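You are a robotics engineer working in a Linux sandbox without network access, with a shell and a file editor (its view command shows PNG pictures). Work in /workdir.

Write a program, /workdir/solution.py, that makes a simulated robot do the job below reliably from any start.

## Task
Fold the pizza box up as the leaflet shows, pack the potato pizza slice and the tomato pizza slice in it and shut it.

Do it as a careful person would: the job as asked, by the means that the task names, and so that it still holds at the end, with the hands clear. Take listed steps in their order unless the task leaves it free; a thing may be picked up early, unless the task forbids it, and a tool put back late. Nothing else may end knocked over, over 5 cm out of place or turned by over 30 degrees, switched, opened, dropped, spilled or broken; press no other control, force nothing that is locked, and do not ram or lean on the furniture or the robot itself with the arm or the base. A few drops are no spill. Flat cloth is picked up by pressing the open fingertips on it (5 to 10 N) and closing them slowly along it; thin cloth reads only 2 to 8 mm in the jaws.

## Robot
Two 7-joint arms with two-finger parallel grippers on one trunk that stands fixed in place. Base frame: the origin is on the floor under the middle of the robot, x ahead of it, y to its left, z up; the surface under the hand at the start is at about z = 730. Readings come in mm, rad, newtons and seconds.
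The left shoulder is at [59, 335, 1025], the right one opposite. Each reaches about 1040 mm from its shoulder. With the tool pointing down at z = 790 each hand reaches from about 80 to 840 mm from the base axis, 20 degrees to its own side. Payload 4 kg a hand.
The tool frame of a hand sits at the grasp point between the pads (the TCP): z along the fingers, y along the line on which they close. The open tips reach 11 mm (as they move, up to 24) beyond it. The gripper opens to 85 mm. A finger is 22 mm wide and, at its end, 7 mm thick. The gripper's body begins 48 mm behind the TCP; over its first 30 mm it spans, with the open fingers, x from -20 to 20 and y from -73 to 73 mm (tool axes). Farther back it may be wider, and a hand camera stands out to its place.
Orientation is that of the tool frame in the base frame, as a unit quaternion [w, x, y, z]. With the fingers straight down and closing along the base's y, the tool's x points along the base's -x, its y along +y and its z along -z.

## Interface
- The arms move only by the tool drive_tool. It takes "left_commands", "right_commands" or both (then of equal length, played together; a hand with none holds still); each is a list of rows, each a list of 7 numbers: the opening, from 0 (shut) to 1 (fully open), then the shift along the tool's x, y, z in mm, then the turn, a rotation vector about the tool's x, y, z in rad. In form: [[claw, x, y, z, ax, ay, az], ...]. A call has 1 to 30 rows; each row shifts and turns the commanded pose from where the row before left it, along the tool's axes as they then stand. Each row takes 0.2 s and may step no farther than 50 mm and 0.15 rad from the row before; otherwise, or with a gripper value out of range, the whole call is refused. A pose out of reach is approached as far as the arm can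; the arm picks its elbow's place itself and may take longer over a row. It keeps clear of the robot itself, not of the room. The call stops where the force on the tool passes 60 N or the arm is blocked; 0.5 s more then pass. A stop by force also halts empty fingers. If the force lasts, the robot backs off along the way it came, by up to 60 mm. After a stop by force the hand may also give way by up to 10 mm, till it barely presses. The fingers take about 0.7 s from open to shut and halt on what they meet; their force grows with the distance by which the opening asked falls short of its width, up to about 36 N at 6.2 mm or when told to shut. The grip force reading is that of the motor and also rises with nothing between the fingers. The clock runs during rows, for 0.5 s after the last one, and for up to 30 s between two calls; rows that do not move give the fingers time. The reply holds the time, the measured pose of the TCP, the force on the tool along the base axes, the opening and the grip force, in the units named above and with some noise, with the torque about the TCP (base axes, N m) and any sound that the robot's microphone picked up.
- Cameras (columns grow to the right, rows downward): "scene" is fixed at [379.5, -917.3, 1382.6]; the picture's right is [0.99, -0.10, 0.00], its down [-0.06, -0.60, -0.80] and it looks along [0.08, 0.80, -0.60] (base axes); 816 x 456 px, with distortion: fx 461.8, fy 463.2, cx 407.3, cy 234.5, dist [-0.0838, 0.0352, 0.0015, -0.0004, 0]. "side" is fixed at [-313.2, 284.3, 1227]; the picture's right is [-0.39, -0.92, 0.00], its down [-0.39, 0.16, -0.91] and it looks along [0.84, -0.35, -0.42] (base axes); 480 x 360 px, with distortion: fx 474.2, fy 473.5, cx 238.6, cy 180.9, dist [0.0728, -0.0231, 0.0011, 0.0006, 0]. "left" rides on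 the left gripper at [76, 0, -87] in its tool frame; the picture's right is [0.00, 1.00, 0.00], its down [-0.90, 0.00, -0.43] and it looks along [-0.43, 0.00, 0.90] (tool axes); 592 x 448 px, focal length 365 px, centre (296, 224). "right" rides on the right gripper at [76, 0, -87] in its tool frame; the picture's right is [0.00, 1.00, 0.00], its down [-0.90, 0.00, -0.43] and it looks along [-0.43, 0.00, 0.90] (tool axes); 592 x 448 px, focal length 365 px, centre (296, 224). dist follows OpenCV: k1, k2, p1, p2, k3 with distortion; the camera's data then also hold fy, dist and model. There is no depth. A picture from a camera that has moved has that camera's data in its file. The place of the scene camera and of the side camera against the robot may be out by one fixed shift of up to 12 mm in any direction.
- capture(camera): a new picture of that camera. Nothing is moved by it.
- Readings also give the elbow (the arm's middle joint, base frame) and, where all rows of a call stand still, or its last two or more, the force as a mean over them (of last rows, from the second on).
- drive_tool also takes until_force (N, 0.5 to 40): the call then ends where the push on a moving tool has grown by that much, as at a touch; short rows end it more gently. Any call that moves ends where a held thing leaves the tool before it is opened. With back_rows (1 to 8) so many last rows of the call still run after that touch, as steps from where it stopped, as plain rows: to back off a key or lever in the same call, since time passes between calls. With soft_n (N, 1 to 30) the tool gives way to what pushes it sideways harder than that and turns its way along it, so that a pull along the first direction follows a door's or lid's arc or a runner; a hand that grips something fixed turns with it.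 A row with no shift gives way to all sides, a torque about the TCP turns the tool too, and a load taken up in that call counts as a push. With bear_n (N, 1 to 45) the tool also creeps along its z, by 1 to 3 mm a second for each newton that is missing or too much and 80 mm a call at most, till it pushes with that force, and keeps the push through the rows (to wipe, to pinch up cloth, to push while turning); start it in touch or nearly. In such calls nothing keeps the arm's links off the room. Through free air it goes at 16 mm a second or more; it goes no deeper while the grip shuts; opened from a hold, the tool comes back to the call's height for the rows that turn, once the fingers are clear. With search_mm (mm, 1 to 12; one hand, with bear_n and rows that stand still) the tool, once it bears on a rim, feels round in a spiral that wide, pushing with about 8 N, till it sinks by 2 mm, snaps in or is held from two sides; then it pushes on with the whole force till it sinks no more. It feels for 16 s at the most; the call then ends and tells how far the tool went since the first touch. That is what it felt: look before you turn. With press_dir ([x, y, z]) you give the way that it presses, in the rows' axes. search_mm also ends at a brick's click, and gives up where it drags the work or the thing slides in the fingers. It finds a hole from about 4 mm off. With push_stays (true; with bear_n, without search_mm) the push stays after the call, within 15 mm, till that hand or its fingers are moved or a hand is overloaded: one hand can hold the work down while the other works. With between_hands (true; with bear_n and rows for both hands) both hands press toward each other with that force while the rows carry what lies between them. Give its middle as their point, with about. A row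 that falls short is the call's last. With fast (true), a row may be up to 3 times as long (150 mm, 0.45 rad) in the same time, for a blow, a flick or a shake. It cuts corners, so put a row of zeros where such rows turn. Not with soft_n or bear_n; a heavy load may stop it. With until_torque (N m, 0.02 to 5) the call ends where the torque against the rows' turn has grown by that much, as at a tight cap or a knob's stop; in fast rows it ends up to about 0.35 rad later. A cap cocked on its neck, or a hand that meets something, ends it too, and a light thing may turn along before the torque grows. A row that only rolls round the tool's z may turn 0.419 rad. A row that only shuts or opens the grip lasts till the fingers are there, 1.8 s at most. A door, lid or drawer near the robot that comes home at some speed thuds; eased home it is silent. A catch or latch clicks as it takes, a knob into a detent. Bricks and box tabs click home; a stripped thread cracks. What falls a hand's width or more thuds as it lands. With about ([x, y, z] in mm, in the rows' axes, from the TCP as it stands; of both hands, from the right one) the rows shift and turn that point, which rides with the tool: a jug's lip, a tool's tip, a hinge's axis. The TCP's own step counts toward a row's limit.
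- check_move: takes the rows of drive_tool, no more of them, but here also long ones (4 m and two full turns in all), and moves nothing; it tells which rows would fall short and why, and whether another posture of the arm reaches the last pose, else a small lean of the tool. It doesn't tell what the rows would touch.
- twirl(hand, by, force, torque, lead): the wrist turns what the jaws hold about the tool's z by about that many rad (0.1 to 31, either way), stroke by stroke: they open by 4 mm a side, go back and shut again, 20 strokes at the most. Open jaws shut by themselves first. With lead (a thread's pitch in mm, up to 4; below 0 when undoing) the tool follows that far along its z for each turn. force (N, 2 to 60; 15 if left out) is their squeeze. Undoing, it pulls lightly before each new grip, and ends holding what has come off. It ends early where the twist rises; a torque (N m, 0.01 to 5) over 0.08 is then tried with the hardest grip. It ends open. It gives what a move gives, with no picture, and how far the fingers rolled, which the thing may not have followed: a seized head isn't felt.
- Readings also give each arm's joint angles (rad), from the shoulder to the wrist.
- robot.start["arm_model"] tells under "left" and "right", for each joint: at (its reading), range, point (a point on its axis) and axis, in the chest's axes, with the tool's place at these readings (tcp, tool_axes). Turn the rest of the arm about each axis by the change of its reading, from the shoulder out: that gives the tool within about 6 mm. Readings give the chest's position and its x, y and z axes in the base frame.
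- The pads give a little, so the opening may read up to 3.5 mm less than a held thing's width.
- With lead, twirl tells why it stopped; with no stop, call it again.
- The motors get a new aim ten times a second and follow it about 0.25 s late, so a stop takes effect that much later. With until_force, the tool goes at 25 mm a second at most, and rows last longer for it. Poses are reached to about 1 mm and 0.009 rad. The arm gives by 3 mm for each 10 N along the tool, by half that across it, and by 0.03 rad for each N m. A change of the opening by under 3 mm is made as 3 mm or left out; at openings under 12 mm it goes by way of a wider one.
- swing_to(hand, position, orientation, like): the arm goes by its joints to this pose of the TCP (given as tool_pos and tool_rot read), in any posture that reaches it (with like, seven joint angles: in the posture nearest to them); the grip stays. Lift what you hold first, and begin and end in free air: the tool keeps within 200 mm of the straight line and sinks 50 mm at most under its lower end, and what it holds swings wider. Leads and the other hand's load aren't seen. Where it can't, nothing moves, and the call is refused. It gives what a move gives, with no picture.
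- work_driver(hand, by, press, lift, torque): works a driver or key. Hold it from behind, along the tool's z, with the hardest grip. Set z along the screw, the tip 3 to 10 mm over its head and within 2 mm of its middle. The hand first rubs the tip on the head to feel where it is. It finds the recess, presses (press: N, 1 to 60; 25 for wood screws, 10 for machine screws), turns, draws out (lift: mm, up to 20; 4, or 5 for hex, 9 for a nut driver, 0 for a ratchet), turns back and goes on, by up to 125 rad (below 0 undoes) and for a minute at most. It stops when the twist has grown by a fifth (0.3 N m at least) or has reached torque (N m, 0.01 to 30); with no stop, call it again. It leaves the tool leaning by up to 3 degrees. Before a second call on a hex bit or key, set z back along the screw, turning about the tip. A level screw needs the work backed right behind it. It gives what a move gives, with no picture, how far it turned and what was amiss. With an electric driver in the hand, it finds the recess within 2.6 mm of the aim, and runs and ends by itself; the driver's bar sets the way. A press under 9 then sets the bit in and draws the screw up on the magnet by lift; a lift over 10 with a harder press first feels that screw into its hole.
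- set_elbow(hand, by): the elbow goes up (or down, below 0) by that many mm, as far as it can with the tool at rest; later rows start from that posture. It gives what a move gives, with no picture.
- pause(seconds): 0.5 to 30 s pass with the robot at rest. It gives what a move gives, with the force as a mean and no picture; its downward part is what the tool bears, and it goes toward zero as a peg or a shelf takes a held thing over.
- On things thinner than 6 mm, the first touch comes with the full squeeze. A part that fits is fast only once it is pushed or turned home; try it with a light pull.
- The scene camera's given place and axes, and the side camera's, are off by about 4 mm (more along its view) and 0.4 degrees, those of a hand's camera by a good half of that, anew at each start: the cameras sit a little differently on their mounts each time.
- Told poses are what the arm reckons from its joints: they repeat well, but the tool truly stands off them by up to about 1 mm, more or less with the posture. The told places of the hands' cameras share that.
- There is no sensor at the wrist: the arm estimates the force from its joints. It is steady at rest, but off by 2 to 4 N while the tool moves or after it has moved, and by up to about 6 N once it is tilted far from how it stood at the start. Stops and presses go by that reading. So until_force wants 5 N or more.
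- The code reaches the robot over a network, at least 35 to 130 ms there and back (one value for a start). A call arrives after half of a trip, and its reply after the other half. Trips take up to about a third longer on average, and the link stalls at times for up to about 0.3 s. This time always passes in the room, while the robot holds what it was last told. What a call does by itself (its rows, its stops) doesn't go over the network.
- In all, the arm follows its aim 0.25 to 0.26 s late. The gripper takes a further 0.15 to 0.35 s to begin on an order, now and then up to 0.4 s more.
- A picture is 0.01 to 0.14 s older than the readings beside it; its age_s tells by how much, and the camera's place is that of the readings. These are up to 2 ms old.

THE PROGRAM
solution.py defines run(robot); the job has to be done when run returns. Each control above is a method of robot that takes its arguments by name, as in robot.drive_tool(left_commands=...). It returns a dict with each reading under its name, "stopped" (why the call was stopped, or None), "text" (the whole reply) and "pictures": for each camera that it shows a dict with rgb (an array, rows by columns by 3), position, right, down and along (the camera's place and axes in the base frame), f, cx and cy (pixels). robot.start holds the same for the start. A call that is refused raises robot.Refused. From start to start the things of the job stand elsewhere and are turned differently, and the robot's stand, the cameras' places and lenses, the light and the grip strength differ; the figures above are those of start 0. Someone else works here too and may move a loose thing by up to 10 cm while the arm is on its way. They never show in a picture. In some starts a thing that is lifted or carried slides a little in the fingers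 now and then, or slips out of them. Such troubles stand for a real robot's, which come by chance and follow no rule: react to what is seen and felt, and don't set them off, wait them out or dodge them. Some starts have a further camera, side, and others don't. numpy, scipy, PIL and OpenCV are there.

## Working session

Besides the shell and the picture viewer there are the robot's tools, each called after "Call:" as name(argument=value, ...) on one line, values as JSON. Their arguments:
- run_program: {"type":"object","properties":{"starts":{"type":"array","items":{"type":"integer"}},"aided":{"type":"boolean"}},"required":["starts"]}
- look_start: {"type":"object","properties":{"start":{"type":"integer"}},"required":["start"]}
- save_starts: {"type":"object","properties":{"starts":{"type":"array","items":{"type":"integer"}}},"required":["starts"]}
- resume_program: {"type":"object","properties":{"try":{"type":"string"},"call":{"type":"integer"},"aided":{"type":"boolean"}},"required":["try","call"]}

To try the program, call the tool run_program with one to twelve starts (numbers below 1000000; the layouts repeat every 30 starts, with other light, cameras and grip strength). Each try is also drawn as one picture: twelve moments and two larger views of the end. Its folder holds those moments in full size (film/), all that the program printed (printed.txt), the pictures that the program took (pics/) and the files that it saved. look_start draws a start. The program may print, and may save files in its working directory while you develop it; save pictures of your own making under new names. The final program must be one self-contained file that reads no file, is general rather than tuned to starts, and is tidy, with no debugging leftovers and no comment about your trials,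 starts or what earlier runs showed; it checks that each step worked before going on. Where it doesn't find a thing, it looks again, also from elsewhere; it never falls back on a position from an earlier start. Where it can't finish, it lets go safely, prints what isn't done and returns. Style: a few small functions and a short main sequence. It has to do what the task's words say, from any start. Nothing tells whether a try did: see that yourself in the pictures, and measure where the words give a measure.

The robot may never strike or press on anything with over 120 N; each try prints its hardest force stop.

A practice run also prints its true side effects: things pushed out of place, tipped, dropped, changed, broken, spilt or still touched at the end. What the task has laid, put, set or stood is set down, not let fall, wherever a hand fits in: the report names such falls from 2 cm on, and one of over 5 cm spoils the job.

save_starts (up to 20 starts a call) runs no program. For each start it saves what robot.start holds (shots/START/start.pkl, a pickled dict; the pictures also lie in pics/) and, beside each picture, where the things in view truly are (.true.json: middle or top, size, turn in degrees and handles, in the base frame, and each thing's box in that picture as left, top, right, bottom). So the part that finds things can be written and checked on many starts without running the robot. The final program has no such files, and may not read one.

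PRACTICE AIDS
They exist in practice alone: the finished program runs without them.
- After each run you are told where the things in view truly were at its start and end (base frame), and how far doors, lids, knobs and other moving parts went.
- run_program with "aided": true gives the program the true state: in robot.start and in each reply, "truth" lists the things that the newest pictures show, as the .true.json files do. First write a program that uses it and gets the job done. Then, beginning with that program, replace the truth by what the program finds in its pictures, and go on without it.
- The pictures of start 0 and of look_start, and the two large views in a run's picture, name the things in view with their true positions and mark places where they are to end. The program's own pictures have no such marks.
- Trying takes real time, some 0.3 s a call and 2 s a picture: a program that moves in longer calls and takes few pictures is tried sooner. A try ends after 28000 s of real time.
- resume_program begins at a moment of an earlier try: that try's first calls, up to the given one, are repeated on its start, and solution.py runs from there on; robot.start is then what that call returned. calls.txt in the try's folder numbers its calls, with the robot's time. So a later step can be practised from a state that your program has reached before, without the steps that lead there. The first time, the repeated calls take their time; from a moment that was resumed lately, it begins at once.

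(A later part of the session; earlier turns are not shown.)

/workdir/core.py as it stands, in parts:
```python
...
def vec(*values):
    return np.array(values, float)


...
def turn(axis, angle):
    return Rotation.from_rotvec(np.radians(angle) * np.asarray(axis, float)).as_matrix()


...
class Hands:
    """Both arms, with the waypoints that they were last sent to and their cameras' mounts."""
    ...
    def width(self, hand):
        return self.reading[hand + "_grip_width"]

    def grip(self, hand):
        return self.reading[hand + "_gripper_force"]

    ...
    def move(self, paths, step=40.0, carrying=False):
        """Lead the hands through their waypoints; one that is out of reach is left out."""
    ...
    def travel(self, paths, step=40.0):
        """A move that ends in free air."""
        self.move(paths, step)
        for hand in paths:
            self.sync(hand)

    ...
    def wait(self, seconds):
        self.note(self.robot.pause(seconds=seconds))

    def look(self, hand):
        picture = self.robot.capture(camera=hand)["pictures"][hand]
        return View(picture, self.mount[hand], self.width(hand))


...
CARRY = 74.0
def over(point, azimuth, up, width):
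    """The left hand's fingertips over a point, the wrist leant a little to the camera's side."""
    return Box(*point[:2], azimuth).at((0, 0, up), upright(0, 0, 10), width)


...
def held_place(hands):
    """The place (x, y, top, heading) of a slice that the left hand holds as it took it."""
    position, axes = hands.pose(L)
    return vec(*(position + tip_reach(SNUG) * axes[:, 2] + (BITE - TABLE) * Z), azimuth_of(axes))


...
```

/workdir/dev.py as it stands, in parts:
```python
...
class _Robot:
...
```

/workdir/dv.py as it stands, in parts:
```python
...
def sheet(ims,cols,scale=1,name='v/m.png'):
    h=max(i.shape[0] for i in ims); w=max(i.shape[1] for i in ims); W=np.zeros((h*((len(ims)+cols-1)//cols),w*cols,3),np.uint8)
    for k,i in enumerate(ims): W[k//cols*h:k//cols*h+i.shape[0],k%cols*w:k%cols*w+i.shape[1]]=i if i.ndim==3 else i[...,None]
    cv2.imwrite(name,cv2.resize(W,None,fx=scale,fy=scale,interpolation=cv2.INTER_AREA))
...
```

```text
truly, at the end (base frame, mm): pizza box middle [416.0, -248.0, 731.0], turned 174.0 degrees; potato pizza slice middle [382.0, -248.0, 745.0], turned -8.0 degrees; pizza box inside top [416.0, -250.0, 733.0], turned 174.0 degrees; tomato pizza slice middle [453.0, -256.0, 745.0], turned -6.0 degrees; pizza box wall top middle [426.0, -160.0, 782.0], turned to 87.5 degrees (shut 90.0, open 0.0); pizza box front wall middle [427.0, -157.0, 757.0], turned to 89.5 degrees (shut 90.0, open 0.0); pizza box inner wall middle [426.0, -164.0, 757.0], turned to 92.0 degrees (shut 90.0, open 0.0); pizza box lid flap middle [425.0, -168.0, 755.0], turned to 84.9 degrees (shut 90.0, open 0.0); pizza box left front ear middle [483.0, -167.0, 757.0], turned to 89.6 degrees (shut 90.0, open 0.0); pizza box right front ear middle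 [369.0, -154.0, 757.0], turned to 89.6 degrees (shut 90.0, open 0.0); pizza box lid middle [416.0, -255.0, 779.0], turned to 94.3 degrees (shut 90.0, open 0.0); pizza box left lid wing middle [498.0, -262.0, 759.0], turned to 87.9 degrees (shut 90.0, open 0.0); pizza box right lid wing middle [334.0, -243.0, 759.0], turned to 87.9 degrees (shut 90.0, open 0.0); pizza box left side middle [503.0, -258.0, 757.0], turned to 89.6 degrees (shut 90.0, open 0.0); pizza box right side middle [330.0, -238.0, 757.0], turned to 89.6 degrees (shut 90.0, open 0.0); pizza box back wall middle [406.0, -340.0, 757.0], turned to 87.6 degrees (shut 90.0, open 0.0)
truly, parts that move: pizza box inner wall turns from 90 (shut) to 0 (open) degrees: 0 at the start, -0.1 to 150.2 on the way, 92 at the end; pizza box wall top turns from 90 (shut) to 0 (open) degrees: -0 at the start, -0 to 90.4 on the way, 87.5 at the end; pizza box right front ear turns from 90 (shut) to 0 (open) degrees: -0 at the start, -16.4 to 164.8 on the way, 89.6 at the end; pizza box front wall turns from 90 (shut) to 0 (open) degrees: -0 at the start, -0.3 to 90.6 on the way, 89.5 at the end; pizza box left back ear turns from 90 (shut) to 0 (open) degrees: 0 at the start, -18.5 to 160.9 on the way, 89.6 at the end; pizza box back wall turns from 90 (shut) to 0 (open) degrees: -0 at the start, -1.1 to 90.5 on the way, 87.6 at the end; pizza box left side turns from 90 (shut) to 0 (open) degrees: 0 at the start, 0 to 143.4 on the way, 89.6 at the end; pizza box left lid wing turns from 90 (shut) to 0 (open) degrees: 0 at the start, 0 to 144.9 on the way, 87.9 at the end

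start 118: the program ran to its end; ended at 616 s after 285 calls; force stops 0; side effects: none; picture: runs/077_start118/film.png
truly, at the start (base frame, mm): pizza box middle [377.0, -30.0, 731.0], turned -159.0 degrees; potato pizza slice middle [472.0, 300.0, 754.0], turned -164.0 degrees; pizza box inside top [378.0, -32.0, 733.0], turned -159.0 degrees; tomato pizza slice middle [385.0, 278.0, 754.0], turned -169.0 degrees; pizza box left back ear middle [523.0, -100.0, 731.0], turned to 0.0 degrees (shut 90.0, open 0.0); pizza box leaflet middle [729.0, -149.0, 863.0], turned -102.0 degrees; pizza box left lid wing middle [554.0, -211.0, 731.0], turned to 0.0 degrees (shut 90.0, open 0.0); pizza box left side middle [482.0, 9.0, 731.0], turned to 0.0 degrees (shut 90.0, open 0.0); pizza box back wall middle [419.0, -140.0, 731.0], turned to -0.0 degrees (shut 90.0, open 0.0); pizza box lid middle [458.0, -244.0, 731.0], turned to 0.0 degrees (shut 90.0, open 0.0); small serving board middle [429.0, 289.0, 736.0], turned -166.0 degrees; pizza box right back ear middle [314.0, -179.0, 731.0], turned to 0.0 degrees (shut 90.0, open 0.0); pizza box left front ear middle [440.0, 119.0, 731.0], turned to -0.0 degrees (shut 90.0, open 0.0); pizza box lid flap middle [496.0, -344.0, 731.0], turned to 0.0 degrees (shut 90.0, open 0.0); pizza box right lid wing middle [364.0, -283.0, 731.0], turned to 0.0 degrees (shut 90.0, open 0.0); pizza box right side middle [273.0, -70.0, 731.0], turned to 0.0 degrees (shut 90.0, open 0.0)
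truly, at the end (base frame, mm): pizza box middle [431.0, -214.0, 731.0], turned 174.0 degrees; potato pizza slice middle [397.0, -213.0, 745.0], turned 173.0 degrees; pizza box inside top [431.0, -216.0, 733.0], turned 174.0 degrees; tomato pizza slice middle [466.0, -222.0, 745.0], turned 175.0 degrees; pizza box wall top middle [440.0, -126.0, 782.0], turned to 78.5 degrees (shut 90.0, open 0.0); pizza box inner wall middle [440.0, -130.0, 758.0], turned to 101.2 degrees (shut 90.0, open 0.0); pizza box front wall middle [440.0, -123.0, 757.0], turned to 89.6 degrees (shut 90.0, open 0.0); pizza box lid flap middle [439.0, -134.0, 754.0], turned to 84.4 degrees (shut 90.0, open 0.0); pizza box left front ear middle [497.0, -132.0, 757.0], turned to 89.6 degrees (shut 90.0, open 0.0); pizza box right front ear middle [383.0, -121.0, 757.0], turned to 89.6 degrees (shut 90.0, open 0.0); pizza box lid middle [431.0, -221.0, 778.0], turned to 94.5 degrees (shut 90.0, open 0.0); pizza box left lid wing middle [513.0, -227.0, 759.0], turned to 87.9 degrees (shut 90.0, open 0.0); pizza box left side middle [518.0, -223.0, 757.0], turned to 89.6 degrees (shut 90.0, open 0.0); pizza box right lid wing middle [349.0, -211.0, 759.0], turned to 87.9 degrees (shut 90.0, open 0.0); pizza box right side middle [345.0, -206.0, 757.0], turned to 89.6 degrees (shut 90.0, open 0.0); pizza box back wall middle [422.0, -307.0, 757.0], turned to 87.7 degrees (shut 90.0, open 0.0)
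truly, parts that move: pizza box left back ear turns from 90 (shut) to 0 (open) degrees: 0 at the start, -15.9 to 160.7 on the way, 89.4 at the end; pizza box left lid wing turns from 90 (shut) to 0 (open) degrees: 0 at the start, -0.3 to 143.1 on the way, 87.9 at the end; pizza box left side turns from 90 (shut) to 0 (open) degrees: 0 at the start, 0 to 142.4 on the way, 89.6 at the end; pizza box back wall turns from 90 (shut) to 0 (open) degrees: -0 at the start, -2.2 to 90.5 on the way, 87.7 at the end; pizza box lid turns from 90 (shut) to 0 (open) degrees: 0 at the start, -0.3 to 94.5 on the way, 94.5 at the end; pizza box right back ear turns from 90 (shut) to 0 (open) degrees: 0 at the start, -16.3 to 163.2 on the way, 89.4 at the end; pizza box left front ear turns from 90 (shut) to 0 (open) degrees: -0 at the start, -15.9 to 160 on the way, 89.6 at the end; pizza box lid flap turns from 90 (shut) to 0 (open) degrees: 0 at the start, -23.5 to 108.6 on the way, 84.4 at the end

start 119: the program ran to its end; ended at 638 s after 294 calls; force stops 0; side effects: none; picture: runs/077_start119/film.png
truly, at the start (base frame, mm): pizza box middle [442.0, -124.0, 731.0], turned 149.0 degrees; potato pizza slice middle [528.0, 131.0, 754.0], turned 49.0 degrees; pizza box inside top [441.0, -126.0, 733.0], turned 149.0 degrees; tomato pizza slice middle [590.0, 197.0, 754.0], turned 44.0 degrees; pizza box leaflet middle [745.0, -238.0, 863.0], turned -85.0 degrees; pizza box left back ear middle [478.0, -281.0, 731.0], turned to 0.0 degrees (shut 90.0, open 0.0); small serving board middle [559.0, 164.0, 736.0], turned 47.0 degrees; pizza box left side middle [538.0, -181.0, 731.0], turned to 0.0 degrees (shut 90.0, open 0.0); pizza box left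 lid wing middle [410.0, -375.0, 731.0], turned to 0.0 degrees (shut 90.0, open 0.0); pizza box back wall middle [382.0, -224.0, 731.0], turned to -0.0 degrees (shut 90.0, open 0.0); pizza box inner wall middle [531.0, 24.0, 731.0], turned to -0.0 degrees (shut 90.0, open 0.0); pizza box right front ear middle [406.0, 34.0, 731.0], turned to -0.0 degrees (shut 90.0, open 0.0); pizza box wall top middle [516.0, 0.0, 731.0], turned to -0.0 degrees (shut 90.0, open 0.0); pizza box lid middle [325.0, -320.0, 731.0], turned to -0.0 degrees (shut 90.0, open 0.0); pizza box front wall middle [502.0, -24.0, 731.0], turned to -0.0 degrees (shut 90.0, open 0.0); pizza box left front ear middle [598.0, -81.0, 731.0], turned to -0.0 degrees (shut 90.0, open 0.0)
truly, at the end (base frame, mm): pizza box middle [448.0, -172.0, 731.0], turned 175.0 degrees; potato pizza slice middle [414.0, -174.0, 745.0], turned 174.0 degrees; pizza box inside top [448.0, -174.0, 733.0], turned 175.0 degrees; tomato pizza slice middle [484.0, -180.0, 745.0], turned 175.0 degrees; pizza box wall top middle [456.0, -84.0, 782.0], turned to 80.4 degrees (shut 90.0, open 0.0); pizza box inner wall middle [456.0, -88.0, 758.0], turned to 98.7 degrees (shut 90.0, open 0.0); pizza box front wall middle [457.0, -81.0, 757.0], turned to 89.5 degrees (shut 90.0, open 0.0); pizza box lid flap middle [455.0, -92.0, 756.0], turned to 85.7 degrees (shut 90.0, open 0.0); pizza box left front ear middle [513.0, -89.0, 757.0], turned to 89.6 degrees (shut 90.0, open 0.0); pizza box right front ear middle [399.0, -79.0, 757.0], turned to 89.6 degrees (shut 90.0, open 0.0); pizza box lid middle [448.0, -179.0, 779.0], turned to 94.1 degrees (shut 90.0, open 0.0); pizza box left lid wing middle [530.0, -184.0, 759.0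], turned to 87.9 degrees (shut 90.0, open 0.0); pizza box right lid wing middle [366.0, -169.0, 759.0], turned to 87.9 degrees (shut 90.0, open 0.0); pizza box left side middle [535.0, -180.0, 757.0], turned to 89.5 degrees (shut 90.0, open 0.0); pizza box right side middle [362.0, -164.0, 757.0], turned to 89.5 degrees (shut 90.0, open 0.0); pizza box back wall middle [440.0, -264.0, 757.0], turned to 87.6 degrees (shut 90.0, open 0.0)
truly, parts that move: pizza box left back ear turns from 90 (shut) to 0 (open) degrees: 0 at the start, -16.5 to 161.8 on the way, 89.7 at the end; pizza box left side turns from 90 (shut) to 0 (open) degrees: 0 at the start, 0 to 142.5 on the way, 89.5 at the end; pizza box left lid wing turns from 90 (shut) to 0 (open) degrees: 0 at the start, 0 to 147 on the way, 87.9 at the end; pizza box back wall turns from 90 (shut) to 0 (open) degrees: -0 at the start, -1.8 to 90.5 on the way, 87.6 at the end; pizza box inner wall turns from 90 (shut) to 0 (open) degrees: -0 at the start, -0 to 150.5 on the way, 98.7 at the end; pizza box right front ear turns from 90 (shut) to 0 (open) degrees: -0 at the start, -16 to 162.5 on the way, 89.6 at the end; pizza box wall top turns from 90 (shut) to 0 (open) degrees: -0 at the start, -0.7 to 83.6 on the way, 80.4 at the end; pizza box lid turns from 90 (shut) to 0 (open) degrees: -0 at the start, -0.2 to 94.1 on the way, 94.1 at the end

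start 120: the program ran to its end; ended at 619 s after 284 calls; force stops 0; side effects: none; picture: runs/077_start120/film.png
truly, at the start (base frame, mm): pizza box middle [398.0, -179.0, 731.0], turned -149.0 degrees; potato pizza slice middle [396.0, 178.0, 754.0], turned -45.0 degrees; pizza box inside top [399.0, -180.0, 733.0], turned -149.0 degrees; tomato pizza slice middle [457.0, 112.0, 754.0], turned -50.0 degrees; pizza box left lid wing middle [605.0, -324.0, 731.0], turned to 0.0 degrees (shut 90.0, open 0.0); pizza box lid middle [517.0, -374.0, 731.0], turned to 0.0 degrees (shut 90.0, open 0.0); pizza box left back ear middle [554.0, -220.0, 731.0], turned to 0.0 degrees (shut 90.0, open 0.0); pizza box leaflet middle [751.0, -258.0, 863.0], turned -73.0 degrees; pizza box back wall middle [459.0, -278.0, 731.0], turned to -0.0 degrees (shut 90.0, open 0.0); pizza box lid flap middle [572.0, -465.0, 731.0], turned to 0.0 degrees (shut 90.0, open 0.0); pizza box right lid wing middle [432.0, -429.0, 731.0], turned to 0.0 degrees (shut 90.0, open 0.0); pizza box right back ear middle [363.0, -336.0, 731.0], turned to 0.0 degrees (shut 90.0, open 0.0); pizza box left side middle [494.0, -121.0, 731.0], turned to 0.0 degrees (shut 90.0, open 0.0); small serving board middle [427.0, 145.0, 736.0], turned -47.0 degrees; pizza box right side middle [303.0, -237.0, 731.0], turned to 0.0 degrees (shut 90.0, open 0.0); pizza box left front ear middle [432.0, -20.0, 731.0], turned to -0.0 degrees (shut 90.0, open 0.0)
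truly, at the end (base frame, mm): pizza box middle [428.0, -237.0, 731.0], turned 177.0 degrees; potato pizza slice middle [392.0, -237.0, 745.0], turned -3.0 degrees; pizza box inside top [427.0, -238.0, 733.0], turned 177.0 degrees; tomato pizza slice middle [461.0, -241.0, 745.0], turned -3.0 degrees; pizza box wall top middle [432.0, -148.0, 782.0], turned to 86.7 degrees (shut 90.0, open 0.0); pizza box front wall middle [432.0, -145.0, 757.0], turned to 89.4 degrees (shut 90.0, open 0.0); pizza box inner wall middle [432.0, -152.0, 757.0], turned to 92.5 degrees (shut 90.0, open 0.0); pizza box lid flap middle [432.0, -157.0, 754.0], turned to 85.2 degrees (shut 90.0, open 0.0); pizza box left front ear middle [489.0, -151.0, 757.0], turned to 89.6 degrees (shut 90.0, open 0.0); pizza box right front ear middle [375.0, -145.0, 757.0], turned to 89.6 degrees (shut 90.0, open 0.0); pizza box lid middle [427.0, -244.0, 778.0], turned to 94.6 degrees (shut 90.0, open 0.0); pizza box left lid wing middle [510.0, -245.0, 759.0], turned to 87.9 degrees (shut 90.0, open 0.0); pizza box right lid wing middle [345.0, -237.0, 759.0], turned to 87.9 degrees (shut 90.0, open 0.0); pizza box left side middle [514.0, -241.0, 757.0], turned to 89.6 degrees (shut 90.0, open 0.0); pizza box right side middle [341.0, -232.0, 757.0], turned to 89.6 degrees (shut 90.0, open 0.0); pizza box back wall middle [423.0, -329.0, 757.0], turned to 87.6 degrees (shut 90.0, open 0.0)
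truly, parts that move: pizza box left lid wing turns from 90 (shut) to 0 (open) degrees: 0 at the start, 0 to 146.8 on the way, 87.9 at the end; pizza box lid turns from 90 (shut) to 0 (open) degrees: 0 at the start, -0.2 to 94.6 on the way, 94.6 at the end; pizza box left back ear turns from 90 (shut) to 0 (open) degrees: 0 at the start, -16.7 to 161.9 on the way, 89.6 at the end; pizza box back wall turns from 90 (shut) to 0 (open) degrees: -0 at the start, -0.9 to 90.6 on the way, 87.6 at the end; pizza box lid flap turns from 90 (shut) to 0 (open) degrees: 0 at the start, -42.2 to 108.8 on the way, 85.2 at the end; pizza box right lid wing turns from 90 (shut) to 0 (open) degrees: 0 at the start, 0 to 146.4 on the way, 87.9 at the end; pizza box right back ear turns from 90 (shut) to 0 (open) degrees: 0 at the start, -13.3 to 161.7 on the way, 89.6 at the end; pizza box left side turns from 90 (shut) to 0 (open) degrees: 0 at the start, 0 to 142.6 on the way, 89.6 at the end

start 121: the program ran to its end; ended at 772 s after 342 calls; force stops 0; side effects: potato pizza slice was let fall 5 cm into its place; picture: runs/077_start121/film.png
truly, at the start (base frame, mm): pizza box middle [367.0, -233.0, 731.0], turned 175.0 degrees; potato pizza slice middle [443.0, 205.0, 754.0], turned -77.0 degrees; pizza box inside top [366.0, -235.0, 733.0], turned 175.0 degrees; tomato pizza slice middle [461.0, 117.0, 754.0], turned -82.0 degrees; pizza box left side middle [478.0, -242.0, 731.0], turned to 0.0 degrees (shut 90.0, open 0.0); pizza box left back ear middle [468.0, -358.0, 731.0], turned to 0.0 degrees (shut 90.0, open 0.0); small serving board middle [452.0, 161.0, 736.0], turned -79.0 degrees; pizza box back wall middle [357.0, -350.0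, 731.0], turned to -0.0 degrees (shut 90.0, open 0.0); pizza box left front ear middle [487.0, -125.0, 731.0], turned to -0.0 degrees (shut 90.0, open 0.0); pizza box leaflet middle [732.0, -265.0, 863.0], turned -82.0 degrees; pizza box front wall middle [376.0, -117.0, 731.0], turned to -0.0 degrees (shut 90.0, open 0.0); pizza box inner wall middle [381.0, -61.0, 731.0], turned to 0.0 degrees (shut 90.0, open 0.0); pizza box wall top middle [378.0, -89.0, 731.0], turned to -0.0 degrees (shut 90.0, open 0.0); pizza box left lid wing middle [449.0, -472.0, 731.0], turned to 0.0 degrees (shut 90.0, open 0.0); pizza box right side middle [255.0, -224.0, 731.0], turned to 0.0 degrees (shut 90.0, open 0.0); pizza box lid middle [348.0, -461.0, 731.0], turned to 0.0 degrees (shut 90.0, open 0.0)
truly, at the end (base frame, mm): pizza box middle [424.0, -237.0, 731.0], turned 175.0 degrees; potato pizza slice middle [389.0, -223.0, 745.0], turned -8.0 degrees; pizza box inside top [424.0, -238.0, 733.0], turned 175.0 degrees; tomato pizza slice middle [458.0, -244.0, 745.0], turned -4.0 degrees; pizza box wall top middle [431.0, -148.0, 782.0], turned to 87.5 degrees (shut 90.0, open 0.0); pizza box front wall middle [431.0, -145.0, 757.0], turned to 89.5 degrees (shut 90.0, open 0.0); pizza box inner wall middle [431.0, -152.0, 757.0], turned to 92.1 degrees (shut 90.0, open 0.0); pizza box lid flap middle [431.0, -156.0, 755.0], turned to 84.8 degrees (shut 90.0, open 0.0); pizza box left front ear middle [488.0, -153.0, 757.0], turned to 89.6 degrees (shut 90.0, open 0.0); pizza box right front ear middle [374.0, -144.0, 757.0], turned to 89.6 degrees (shut 90.0, open 0.0); pizza box lid middle [424.0, -244.0, 779.0], turned to 94.3 degrees (shut 90.0, open 0.0); pizza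 box left lid wing middle [506.0, -248.0, 759.0], turned to 87.9 degrees (shut 90.0, open 0.0); pizza box right lid wing middle [341.0, -234.0, 759.0], turned to 87.9 degrees (shut 90.0, open 0.0); pizza box left side middle [511.0, -243.0, 757.0], turned to 89.6 degrees (shut 90.0, open 0.0); pizza box right side middle [338.0, -230.0, 757.0], turned to 89.6 degrees (shut 90.0, open 0.0); pizza box back wall middle [417.0, -329.0, 757.0], turned to 87.6 degrees (shut 90.0, open 0.0)
truly, parts that move: pizza box left side turns from 90 (shut) to 0 (open) degrees: 0 at the start, 0 to 141.5 on the way, 89.6 at the end; pizza box left back ear turns from 90 (shut) to 0 (open) degrees: 0 at the start, -13.8 to 162.1 on the way, 89.6 at the end; pizza box back wall turns from 90 (shut) to 0 (open) degrees: -0 at the start, -1 to 90.5 on the way, 87.6 at the end; pizza box left front ear turns from 90 (shut) to 0 (open) degrees: -0 at the start, -13.9 to 160.2 on the way, 89.6 at the end; pizza box front wall turns from 90 (shut) to 0 (open) degrees: -0 at the start, -0.2 to 92.9 on the way, 89.5 at the end; pizza box inner wall turns from 90 (shut) to 0 (open) degrees: 0 at the start, 0 to 150.7 on the way, 92.1 at the end; pizza box wall top turns from 90 (shut) to 0 (open) degrees: -0 at the start, -1.5 to 90.5 on the way, 87.5 at the end; pizza box left lid wing turns from 90 (shut) to 0 (open) degrees: 0 at the start, 0 to 146.9 on the way, 87.9 at the end

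start 122: the program ran to its end; ended at 635 s after 287 calls; force stops 0; side effects: none; picture: runs/077_start122/film.png
truly, at the start (base frame, mm): pizza box middle [411.0, -180.0, 731.0], turned -156.0 degrees; potato pizza slice middle [416.0, 159.0, 754.0], turned 61.0 degrees; pizza box inside top [412.0, -181.0, 733.0], turned -156.0 degrees; tomato pizza slice middle [462.0, 236.0, 754.0], turned 56.0 degrees; pizza box left back ear middle [561.0, -240.0, 731.0], turned to 0.0 degrees (shut 90.0, open 0.0); pizza box left side middle [513.0, -134.0, 731.0], turned to 0.0 degrees (shut 90.0, open 0.0); pizza box back wall middle [459.0, -286.0, 731.0], turned to -0.0 degrees (shut 90.0, open 0.0); pizza box left lid wing middle [599.0, -349.0, 731.0], turned to 0.0 degrees (shut 90.0, open 0.0); pizza box leaflet middle [758.0, -177.0, 863.0], turned -75.0 degrees; pizza box lid middle [505.0, -388.0, 731.0], turned to 0.0 degrees (shut 90.0, open 0.0); pizza box left front ear middle [464.0, -27.0, 731.0], turned to -0.0 degrees (shut 90.0, open 0.0); pizza box right back ear middle [357.0, -332.0, 731.0], turned to 0.0 degrees (shut 90.0, open 0.0); pizza box right side middle [309.0, -226.0, 731.0], turned to 0.0 degrees (shut 90.0, open 0.0); pizza box front wall middle [363.0, -73.0, 731.0], turned to -0.0 degrees (shut 90.0, open 0.0); pizza box wall top middle [351.0, -48.0, 731.0], turned to -0.0 degrees (shut 90.0, open 0.0); small serving board middle [439.0, 198.0, 736.0], turned 59.0 degrees
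truly, at the end (base frame, mm): pizza box middle [433.0, -216.0, 731.0], turned 176.0 degrees; potato pizza slice middle [398.0, -219.0, 745.0], turned 176.0 degrees; pizza box inside top [433.0, -218.0, 733.0], turned 176.0 degrees; tomato pizza slice middle [468.0, -224.0, 745.0], turned 176.0 degrees; pizza box wall top middle [439.0, -128.0, 782.0], turned to 87.5 degrees (shut 90.0, open 0.0); pizza box front wall middle [439.0, -125.0, 757.0], turned to 89.4 degrees (shut 90.0, open 0.0); pizza box inner wall middle [438.0, -132.0, 757.0], turned to 91.7 degrees (shut 90.0, open 0.0); pizza box lid flap middle [438.0, -136.0, 754.0], turned to 85.2 degrees (shut 90.0, open 0.0); pizza box right front ear middle [381.0, -124.0, 757.0], turned to 89.6 degrees (shut 90.0, open 0.0); pizza box left front ear middle [496.0, -132.0, 757.0], turned to 89.6 degrees (shut 90.0, open 0.0); pizza box lid middle [432.0, -223.0, 778.0], turned to 94.6 degrees (shut 90.0, open 0.0); pizza box right lid wing middle [350.0, -215.0, 759.0], turned to 87.9 degrees (shut 90.0, open 0.0); pizza box left lid wing middle [515.0, -226.0, 759.0], turned to 87.9 degrees (shut 90.0, open 0.0); pizza box right side middle [346.0, -211.0, 757.0], turned to 89.6 degrees (shut 90.0, open 0.0); pizza box left side middle [519.0, -222.0, 757.0], turned to 89.6 degrees (shut 90.0, open 0.0); pizza box back wall middle [426.0, -309.0, 757.0], turned to 87.6 degrees (shut 90.0, open 0.0)
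truly, parts that move: pizza box left back ear turns from 90 (shut) to 0 (open) degrees: 0 at the start, -15.9 to 161.5 on the way, 89.6 at the end; pizza box left side turns from 90 (shut) to 0 (open) degrees: 0 at the start, 0 to 142.3 on the way, 89.6 at the end; pizza box back wall turns from 90 (shut) to 0 (open) degrees: -0 at the start, -1.7 to 90.5 on the way, 87.6 at the end; pizza box left lid wing turns from 90 (shut) to 0 (open) degrees: 0 at the start, 0 to 145.1 on the way, 87.9 at the end; pizza box lid turns from 90 (shut) to 0 (open) degrees: 0 at the start, -0.2 to 94.6 on the way, 94.6 at the end; pizza box left front ear turns from 90 (shut) to 0 (open) degrees: -0 at the start, -15.9 to 162.8 on the way, 89.6 at the end; pizza box right back ear turns from 90 (shut) to 0 (open) degrees: 0 at the start, -13.2 to 163.7 on the way, 89.6 at the end; pizza box right side turns from 90 (shut) to 0 (open) degrees: 0 at the start, 0 to 141.2 on the way, 89.6 at the end

start 123: the program ran to its end; ended at 606 s after 285 calls; force stops 0; side effects: none; picture: runs/077_start123/film.png
truly, at the start (base frame, mm): pizza box middle [419.0, -242.0, 731.0], turned -167.0 degrees; potato pizza slice middle [481.0, 109.0, 754.0], turned 98.0 degrees; pizza box inside top [419.0, -244.0, 733.0], turned -167.0 degrees; tomato pizza slice middle [470.0, 199.0, 754.0], turned 93.0 degrees; small serving board middle [476.0, 154.0, 736.0], turned 96.0 degrees; pizza box left side middle [527.0, -218.0, 731.0], turned to 0.0 degrees (shut 90.0, open 0.0); pizza box left front ear middle [501.0, -103.0, 731.0], turned to -0.0 degrees (shut 90.0, open 0.0); pizza box left back ear middle [553.0, -331.0, 731.0], turned to 0.0 degrees (shut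 90.0, open 0.0); pizza box front wall middle [393.0, -128.0, 731.0], turned to -0.0 degrees (shut 90.0, open 0.0); pizza box back wall middle [444.0, -356.0, 731.0], turned to -0.0 degrees (shut 90.0, open 0.0); pizza box wall top middle [387.0, -101.0, 731.0], turned to -0.0 degrees (shut 90.0, open 0.0); pizza box inner wall middle [380.0, -74.0, 731.0], turned to 0.0 degrees (shut 90.0, open 0.0); pizza box right side middle [310.0, -267.0, 731.0], turned to 0.0 degrees (shut 90.0, open 0.0); pizza box right front ear middle [284.0, -152.0, 731.0], turned to -0.0 degrees (shut 90.0, open 0.0); pizza box right back ear middle [335.0, -380.0, 731.0], turned to 0.0 degrees (shut 90.0, open 0.0); pizza box left lid wing middle [569.0, -446.0, 731.0], turned to 0.0 degrees (shut 90.0, open 0.0)
truly, at the end (base frame, mm): pizza box middle [435.0, -174.0, 731.0], turned -179.0 degrees; potato pizza slice middle [401.0, -178.0, 745.0], turned -179.0 degrees; pizza box inside top [435.0, -176.0, 733.0], turned -179.0 degrees; tomato pizza slice middle [470.0, -177.0, 745.0], turned -180.0 degrees; pizza box wall top middle [434.0, -86.0, 782.0], turned to 85.5 degrees (shut 90.0, open 0.0); pizza box inner wall middle [434.0, -89.0, 757.0], turned to 94.0 degrees (shut 90.0, open 0.0); pizza box front wall middle [434.0, -82.0, 757.0], turned to 89.5 degrees (shut 90.0, open 0.0); pizza box lid flap middle [434.0, -94.0, 754.0], turned to 84.7 degrees (shut 90.0, open 0.0); pizza box left front ear middle [492.0, -85.0, 757.0], turned to 89.6 degrees (shut 90.0, open 0.0); pizza box right front ear middle [377.0, -86.0, 757.0], turned to 89.6 degrees (shut 90.0, open 0.0); pizza box lid middle [435.0, -181.0, 778.0], turned to 94.6 degrees (shut 90.0, open 0.0); pizza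 box left lid wing middle [518.0, -178.0, 759.0], turned to 87.9 degrees (shut 90.0, open 0.0); pizza box right lid wing middle [353.0, -180.0, 759.0], turned to 87.9 degrees (shut 90.0, open 0.0); pizza box left side middle [522.0, -173.0, 757.0], turned to 89.6 degrees (shut 90.0, open 0.0); pizza box right side middle [349.0, -175.0, 757.0], turned to 89.6 degrees (shut 90.0, open 0.0); pizza box back wall middle [436.0, -267.0, 757.0], turned to 87.6 degrees (shut 90.0, open 0.0)
truly, parts that move: pizza box left side turns from 90 (shut) to 0 (open) degrees: 0 at the start, 0 to 142.3 on the way, 89.6 at the end; pizza box left front ear turns from 90 (shut) to 0 (open) degrees: -0 at the start, -15.6 to 162.2 on the way, 89.6 at the end; pizza box left back ear turns from 90 (shut) to 0 (open) degrees: 0 at the start, -15.6 to 164.8 on the way, 89.6 at the end; pizza box front wall turns from 90 (shut) to 0 (open) degrees: -0 at the start, -0.2 to 90.7 on the way, 89.5 at the end; pizza box back wall turns from 90 (shut) to 0 (open) degrees: -0 at the start, -1.7 to 90.6 on the way, 87.6 at the end; pizza box wall top turns from 90 (shut) to 0 (open) degrees: -0 at the start, -0.7 to 90.2 on the way, 85.5 at the end; pizza box inner wall turns from 90 (shut) to 0 (open) degrees: 0 at the start, 0 to 151.9 on the way, 94 at the end; pizza box right side turns from 90 (shut) to 0 (open) degrees: 0 at the start, 0 to 141.5 on the way, 89.6 at the end
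```

```bash
cd /workdir && ls runs/077_start121 && ls runs/077_start121/pics | tail -60 | grep png | tr '\n' ' '; cat runs/077_start121/printed.txt; sed -n '205,320p' runs/077_start121/calls.txt | cut -c1-150
```

```text
calls.txt
film
film.png
pics
printed.txt
solution.py
305_left.png 311_left.png 312_right.png 314_left.png 315_right.png 317_left.png 318_right.png 320_left.png 321_right.png 324_left.png 326_left.png 330_left.png 333_left.png 335_right.png 336_left.png 338_left.png 339_right.png 341_left.png 344_left.png 346_left.png 350_left.png 352_left.png 354_right.png 355_left.png 358_left.png 362_left.png 363_right.png 366_left.png 390_left.png 391_right.png 205 434.1 s drive_tool
206 435.3 s drive_tool
207 437.3 s drive_tool
208 439.7 s drive_tool
209 444.5 s drive_tool
210 455.1 s pause
211 458.7 s drive_tool
212 460.7 s drive_tool
213 466.8 s drive_tool
214 466.9 s capture
215 467.1 s capture
216 475.1 s drive_tool
217 477.4 s drive_tool
218 479.4 s drive_tool
219 480.6 s drive_tool
220 482.6 s drive_tool
221 485.0 s drive_tool
222 489.9 s drive_tool
223 500.4 s pause
224 504.2 s drive_tool
225 505.4 s drive_tool
226 510.9 s drive_tool
227 510.9 s capture
228 511.1 s capture
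229 516.5 s drive_tool
230 518.6 s drive_tool
231 519.8 s drive_tool
232 521.8 s drive_tool
233 524.4 s drive_tool
234 531.0 s drive_tool
235 532.6 s drive_tool
236 535.4 s drive_tool
237 536.8 s drive_tool
238 539.8 s drive_tool
239 539.9 s capture
240 540.0 s capture
241 543.7 s drive_tool
242 543.9 s capture
243 552.6 s drive_tool
244 552.7 s capture
245 556.9 s drive_tool
246 558.5 s drive_tool
247 560.1 s drive_tool
248 560.2 s capture
249 562.0 s drive_tool
250 562.1 s capture
251 566.6 s drive_tool
252 568.4 s drive_tool
253 568.5 s capture
254 568.8 s capture
255 571.8 s drive_tool
256 571.9 s capture
257 572.3 s capture
258 573.7 s drive_tool
259 573.8 s capture
260 579.8 s drive_tool
261 579.9 s capture
262 588.4 s drive_tool
263 603.4 s swing_to
264 616.1 s swing_to
265 616.9 s drive_tool
266 617.0 s capture
267 617.2 s capture
268 620.3 s drive_tool
269 620.4 s capture
270 620.6 s capture
271 623.7 s drive_tool
272 623.8 s capture
273 623.9 s capture
274 627.0 s drive_tool
275 627.1 s capture
276 627.3 s capture
277 645.3 s drive_tool
278 645.4 s capture
279 653.8 s drive_tool
280 653.9 s capture
281 658.1 s drive_tool
282 659.7 s drive_tool
283 661.7 s drive_tool
284 661.8 s capture
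285 662.8 s drive_tool
286 664.2 s drive_tool
287 664.3 s capture
288 668.6 s drive_tool
289 668.8 s capture
290 669.0 s capture
291 672.6 s drive_tool
292 672.7 s capture
293 672.8 s capture
294 675.0 s drive_tool
295 675.1 s capture
296 684.5 s drive_tool
297 684.6 s capture
298 692.6 s drive_tool
299 692.7 s capture
300 696.7 s drive_tool
301 698.3 s drive_tool
302 699.9 s drive_tool
303 700.0 s capture
304 701.6 s drive_tool
305 701.7 s capture
306 707.0 s drive_tool
307 707.1 s capture
308 707.4 s capture
309 709.7 s drive_tool
310 711.6 s drive_tool
311 711.7 s capture
312 714.8 s drive_tool
313 717.6 s drive_tool
314 719.0 s drive_tool
315 719.1 s capture
316 719.3 s capture
317 720.9 s drive_tool
318 721.0 s capture
319 730.5 s drive_tool
320 731.5 s drive_tool
```

```bash
cd /workdir && python3 - <<'P'
import glob,cv2,numpy as np
from dv import sheet
f=sorted(glob.glob('runs/077_start121/pics/*.png'))
print(len(f),[x.split('/')[-1][:-4] for x in f][40:])
ims=[]
for x in f:
    n=int(x.split('/')[-1][:3])
    if 277<=n<=366 and 'left' in x:
        im=cv2.imread(x); cv2.putText(im,str(n),(6,40),0,1.4,(0,0,255),3); ims.append(im)
print(len(ims)); sheet(ims,6,0.45)
P
```

```text
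87 ['239_left', '240_right', '254_left', '255_right', '269_left', '270_right', '282_left', '283_right', '285_left', '287_left', '291_left', '293_left', '297_right', '298_left', '300_left', '301_right', '303_left', '305_left', '311_left', '312_right', '314_left', '315_right', '317_left', '318_right', '320_left', '321_right', '324_left', '326_left', '330_left', '333_left', '335_right', '336_left', '338_left', '339_right', '341_left', '344_left', '346_left', '350_left', '352_left', '354_right', '355_left', '358_left', '362_left', '363_right', '366_left', '390_left', '391_right']
28
```

View /workdir/v/m.png

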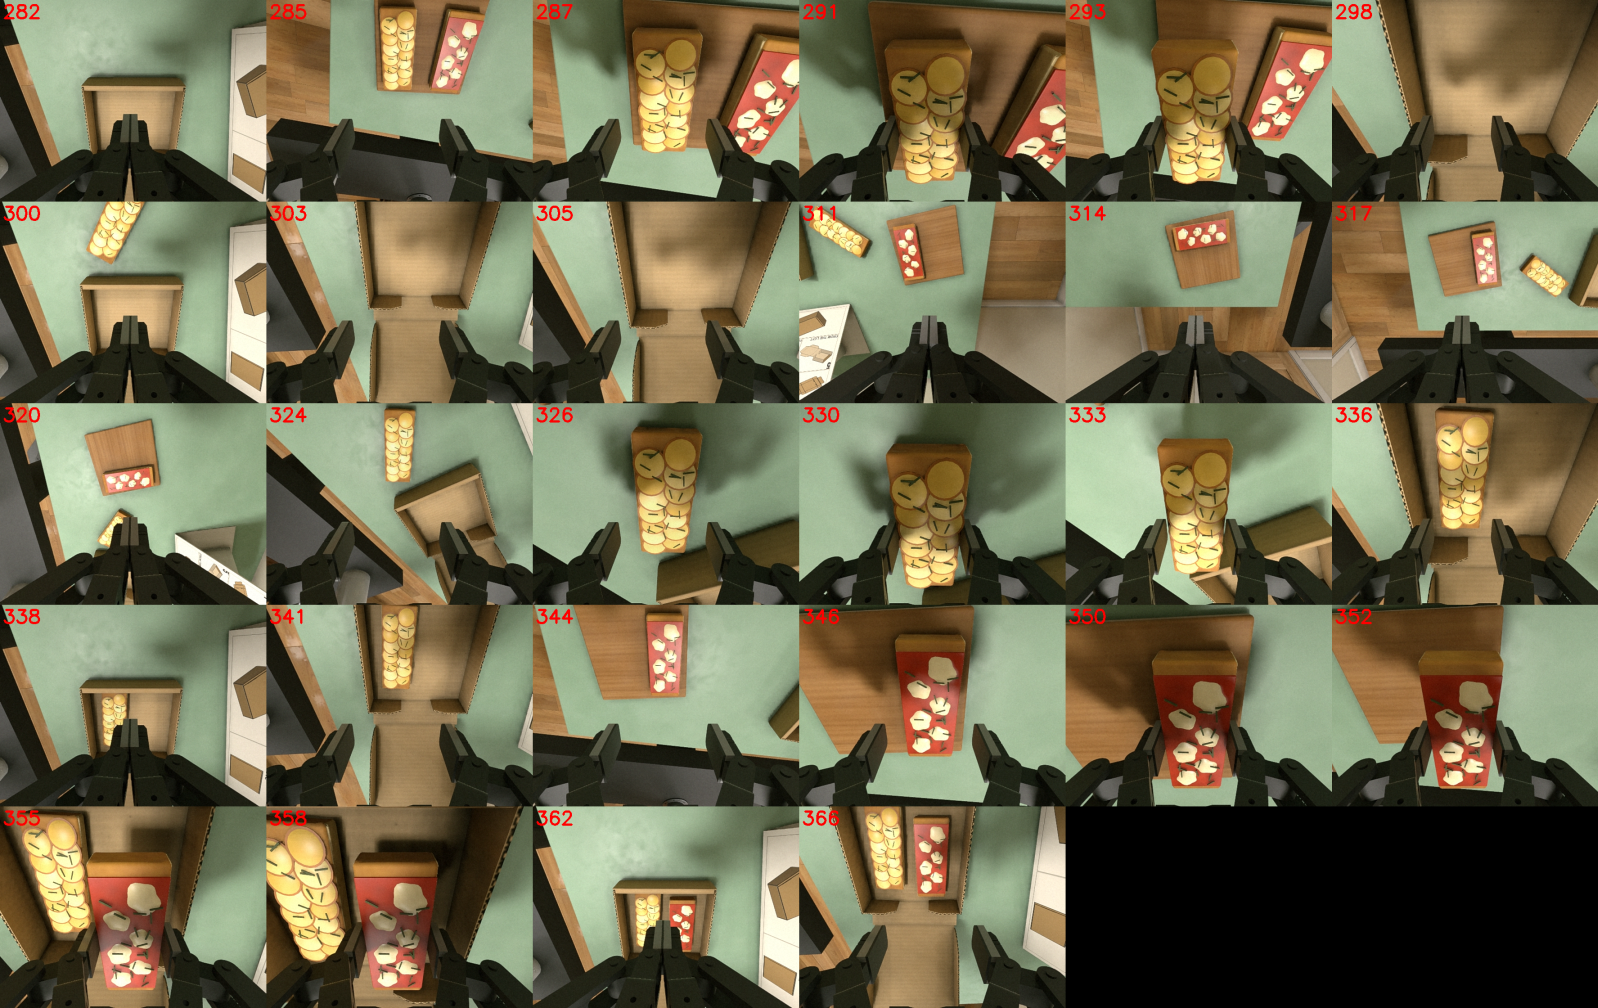

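```bash
cd /workdir && grep -l "hold False" runs/*/log.txt; echo; grep -H "== hold" runs/0[56]*/log.txt | awk '$8+0>=6 {print}' | cut -c1-140 | head -30; echo; sed -n '247,253p;281,290p' runs/077_start121/calls.txt; cat runs/077_start121/pics/330_left.json; cat runs/077_start121/pics/333_left.json;  cat runs/077_start121/pics/291_left.json
```

```text
247 560.1 s drive_tool
248 560.2 s capture
249 562.0 s drive_tool
250 562.1 s capture
251 566.6 s drive_tool
252 568.4 s drive_tool
253 568.5 s capture
281 658.1 s drive_tool
282 659.7 s drive_tool
283 661.7 s drive_tool
284 661.8 s capture
285 662.8 s drive_tool
286 664.2 s drive_tool
287 664.3 s capture
288 668.6 s drive_tool
289 668.8 s capture
290 669.0 s capture
{"position": [464.9, 28.8, 830.1], "right": [0.8399, -0.5427, -0.005], "down": [-0.4406, -0.6873, 0.5775], "along": [-0.3168, -0.4829, -0.8164], "f": 365.3, "cx": 296.0, "cy": 224.0, "age_s": 0.029}{"position": [465.1, 29.1, 897.1], "right": [0.8402, -0.5423, -0.0046], "down": [-0.4406, -0.6875, 0.5773], "along": [-0.3162, -0.4831, -0.8165], "f": 365.3, "cx": 296.0, "cy": 224.0, "age_s": 0.035}{"position": [531.9, 227.9, 841.6], "right": [0.2572, -0.9663, 0.0065], "down": [-0.7854, -0.2052, 0.584], "along": [-0.563, -0.1553, -0.8116], "f": 365.3, "cx": 296.0, "cy": 224.0, "age_s": 0.047}
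```

```bash
cd /workdir && python3 - <<'P'
import cv2
from dv import sheet
sheet([cv2.imread(f'runs/077_start121/pics/{n}_left.png') for n in (291,293,326,330,333,336)],3,0.85)
P
```

```text
(no output)
```

View /workdir/v/m.png

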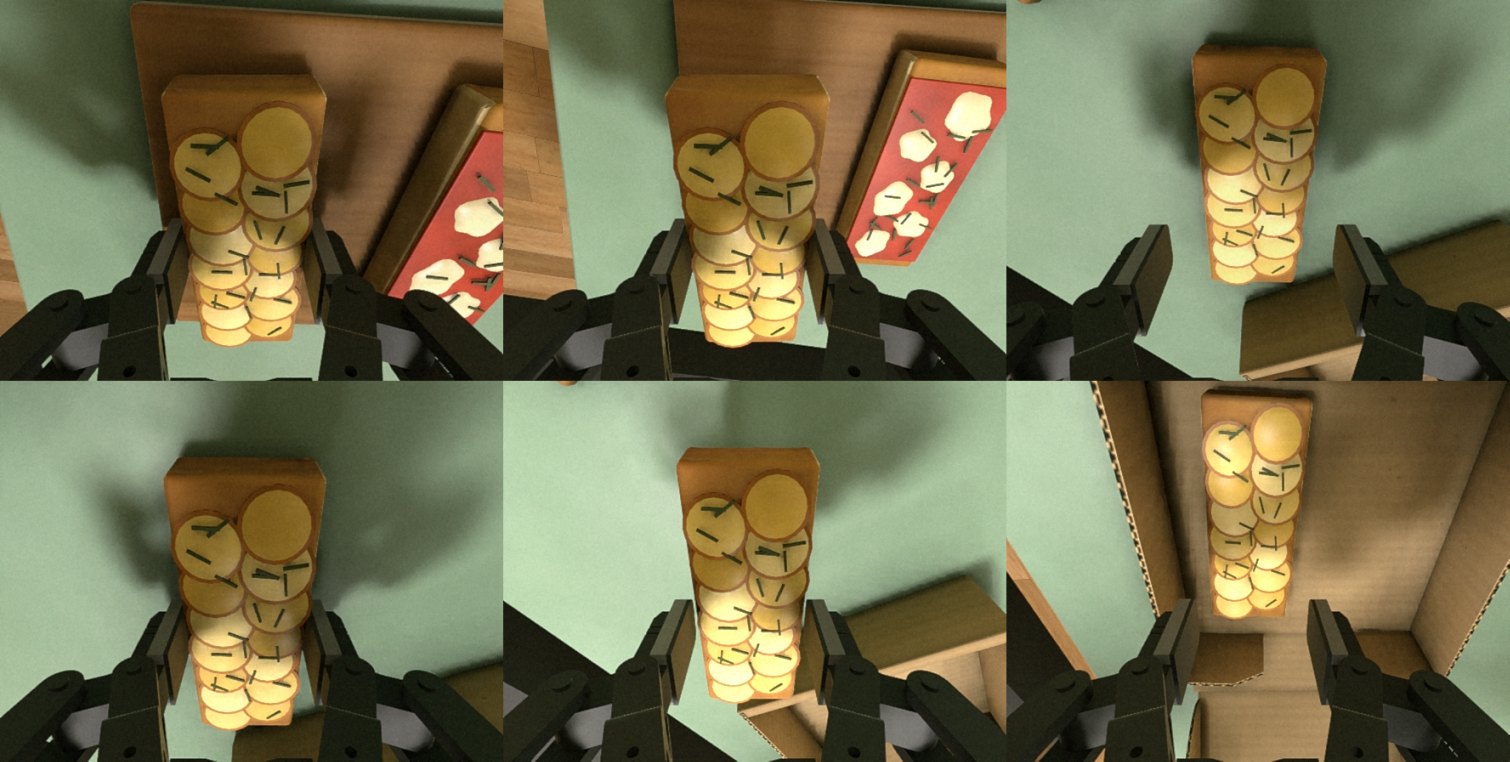

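```bash
cd /workdir && grep -H "== hold" runs/*/log.txt | awk '$7+0>=5 {print}' | cut -c1-140 | head -40; echo; grep -l "== hold" runs/*/log.txt | wc -l; cat x8.py | head -40
```

```text
runs/066_start62/log.txt:== hold True 0.77 g1.8 slid 6 rel -2,0,-4 t1
runs/066_start62/log.txt:== hold True 0.64 g1.7 slid 6 rel -2,-0,-4 t1
runs/069_start86/log.txt:== hold True 0.66 g2.4 slid 8 rel 0,0,-7 t1
runs/069_start86/log.txt:== hold True 0.58 g2.9 slid 10 rel 1,1,-6 t1

33

def run(robot):
    def ask(w,n=1,dz=0.0):
        return robot.drive_tool(left_commands=[[w/85,0,0,dz,0,0,0]]*n)
    f=lambda r:f"{r['left_grip_width']:.1f}/{r['left_gripper_force']:.1f}{'!' if r['stopped'] else ''}"
    for w in (68,57,53.5):
        print('from',w,file=_LOG)
        for i in range(40):
            o=[f(ask(w,3))]
            r=ask(47.5,1,1.0*(-1)**(i+1)); o+=[f(r)]
            r=robot.pause(seconds=0.5)
            print(*o,f(r),end=' | ' if i%4<3 else '\n',file=_LOG,flush=True)
```

```bash
cd /workdir && cat > x9.py <<'P'

def run(robot):
    W,STEP=eval(open('/workdir/x9.par').read())
    robot=_Robot(robot); H=Hands(robot); p=held_place(H); az=p[3]
    def say(tag):
        t=_T['potato pizza slice']; hp=held_place(H)
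        print(tag,f"t{H.reading['clock']:.1f} w{H.width(L):.1f} g{H.grip(L):.1f} hand",_f(hp),'rel',_f((vec(*t['centre'])-hp[:3]-(0,0,720))@turn(Z,hp[3])),'tilt',t['tilt'],H.reading['stopped'])
    _play=Hands.play
    def play(s,rows):
        r=_play(s,rows); say(' play'); return r
    Hands.play=play
    H.look(L); say('start')
    at=partial(over,p,az)
    H.move({L:[(*H.aim[L][:2],W)]*5})
    H.travel({L:[at(up,W) for up in (34,CARRY)]},15); H.look(L); say('lifted')
    H.travel({L:[over((389,-234),445,CARRY,W)]},STEP); H.look(L); say('carried')
    H.wait(3); H.look(L); say('waited')
P
echo "47.5,25" > x9.par; ./build x9.py
```

```text
1313 core.py
```

Call:
resume_program(try="077_start121", call=246, aided=true)

```text
start 121: the program ran to its end; ended at 572 s after 9 calls; force stops 0; side effects: none; picture: runs/078_start121/film.png
truly, at the start (base frame, mm): pizza box middle [367.0, -233.0, 731.0], turned 175.0 degrees; potato pizza slice middle [443.0, 205.0, 754.0], turned -77.0 degrees; pizza box inside top [366.0, -235.0, 733.0], turned 175.0 degrees; tomato pizza slice middle [461.0, 117.0, 754.0], turned -82.0 degrees; pizza box left side middle [478.0, -242.0, 731.0], turned to 0.0 degrees (shut 90.0, open 0.0); pizza box left back ear middle [468.0, -358.0, 731.0], turned to 0.0 degrees (shut 90.0, open 0.0); small serving board middle [452.0, 161.0, 736.0], turned -79.0 degrees; pizza box back wall middle [357.0, -350.0, 731.0], turned to -0.0 degrees (shut 90.0, open 0.0); pizza box left front ear middle [487.0, -125.0, 731.0], turned to -0.0 degrees (shut 90.0, open 0.0); pizza box leaflet middle [732.0, -265.0, 863.0], turned -82.0 degrees; pizza box front wall middle [376.0, -117.0, 731.0], turned to -0.0 degrees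 (shut 90.0, open 0.0); pizza box inner wall middle [381.0, -61.0, 731.0], turned to 0.0 degrees (shut 90.0, open 0.0); pizza box wall top middle [378.0, -89.0, 731.0], turned to -0.0 degrees (shut 90.0, open 0.0); pizza box left lid wing middle [449.0, -472.0, 731.0], turned to 0.0 degrees (shut 90.0, open 0.0); pizza box right side middle [255.0, -224.0, 731.0], turned to 0.0 degrees (shut 90.0, open 0.0); pizza box lid middle [348.0, -461.0, 731.0], turned to 0.0 degrees (shut 90.0, open 0.0)
truly, at the end (base frame, mm): pizza box middle [425.0, -237.0, 731.0], turned 175.0 degrees; potato pizza slice middle [412.0, -47.0, 742.0], turned -35.0 degrees; pizza box inside top [425.0, -238.0, 733.0], turned 175.0 degrees; tomato pizza slice middle [461.0, 117.0, 754.0], turned -82.0 degrees; pizza box right side middle [338.0, -229.0, 757.0], turned to 89.1 degrees (shut 90.0, open 0.0); pizza box wall top middle [432.0, -148.0, 782.0], turned to 88.6 degrees (shut 90.0, open 0.0); pizza box right front ear middle [375.0, -144.0, 757.0], turned to 89.6 degrees (shut 90.0, open 0.0); pizza box inner wall middle [432.0, -152.0, 757.0], turned to 90.5 degrees (shut 90.0, open 0.0); pizza box right back ear middle [358.0, -321.0, 757.0], turned to 87.8 degrees (shut 90.0, open 0.0); pizza box front wall middle [432.0, -145.0, 757.0], turned to 89.4 degrees (shut 90.0, open 0.0); pizza box left side middle [511.0, -244.0, 757.0], turned to 89.1 degrees (shut 90.0, open 0.0); pizza box left front ear middle [490.0, -153.0, 757.0], turned to 89.6 degrees (shut 90.0, open 0.0); pizza box back wall middle [415.0, -351.0, 742.0], turned to 25.3 degrees (shut 90.0, open 0.0); pizza box left back ear middle [476.0, -330.0, 757.0], turned to 89.0 degrees (shut 90.0, open 0.0);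 pizza box right lid wing middle [325.0, -422.0, 825.0], turned to 86.8 degrees (shut 90.0, open 0.0); pizza box lid middle [407.0, -439.0, 808.0], turned to 14.4 degrees (shut 90.0, open 0.0)
truly, parts that move: pizza box left side turns from 90 (shut) to 0 (open) degrees: 0 at the start, 0 to 141.5 on the way, 89.1 at the end; pizza box left back ear turns from 90 (shut) to 0 (open) degrees: 0 at the start, -13.8 to 162.1 on the way, 89 at the end; pizza box back wall turns from 90 (shut) to 0 (open) degrees: -0 at the start, -1 to 90.5 on the way, 25.3 at the end; pizza box left front ear turns from 90 (shut) to 0 (open) degrees: -0 at the start, -13.9 to 160.2 on the way, 89.6 at the end; pizza box front wall turns from 90 (shut) to 0 (open) degrees: -0 at the start, -0.2 to 92.9 on the way, 89.4 at the end; pizza box inner wall turns from 90 (shut) to 0 (open) degrees: 0 at the start, 0 to 150.7 on the way, 90.5 at the end; pizza box wall top turns from 90 (shut) to 0 (open) degrees: -0 at the start, -1.5 to 90.5 on the way, 88.6 at the end; pizza box left lid wing turns from 90 (shut) to 0 (open) degrees: 0 at the start, 0 to 146.9 on the way, 87.3 at the end
start t558.5 w57.7 g0.1 hand 441,203,33,15 rel 2,1,1 tilt 0 None
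 play t560.7 w48.1 g1.3 hand 441,203,33,15 rel 3,-0,1 tilt 0 None
 play t563.1 w48.1 g1.3 hand 442,203,89,15 rel 1,0,1 tilt 1 None
lifted t563.1 w48.1 g1.3 hand 442,203,89,15 rel 1,0,1 tilt 1 None
 play t566.4 w47.6 g0.0 hand 405,-106,88,65 rel 57,19,-66 tilt 0 stopped in row 13 (left hand): the held thing left the tool; the commanded pose is now the measured one
 play t568.2 w47.6 g0.1 hand 389,-234,89,85 rel 188,-7,-67 tilt 0 None
carried t568.2 w47.6 g0.1 hand 389,-234,89,85 rel 188,-7,-67 tilt 0 None
waited t572.0 w47.6 g0.1 hand 389,-234,89,85 rel 188,-6,-67 tilt 0 None
```

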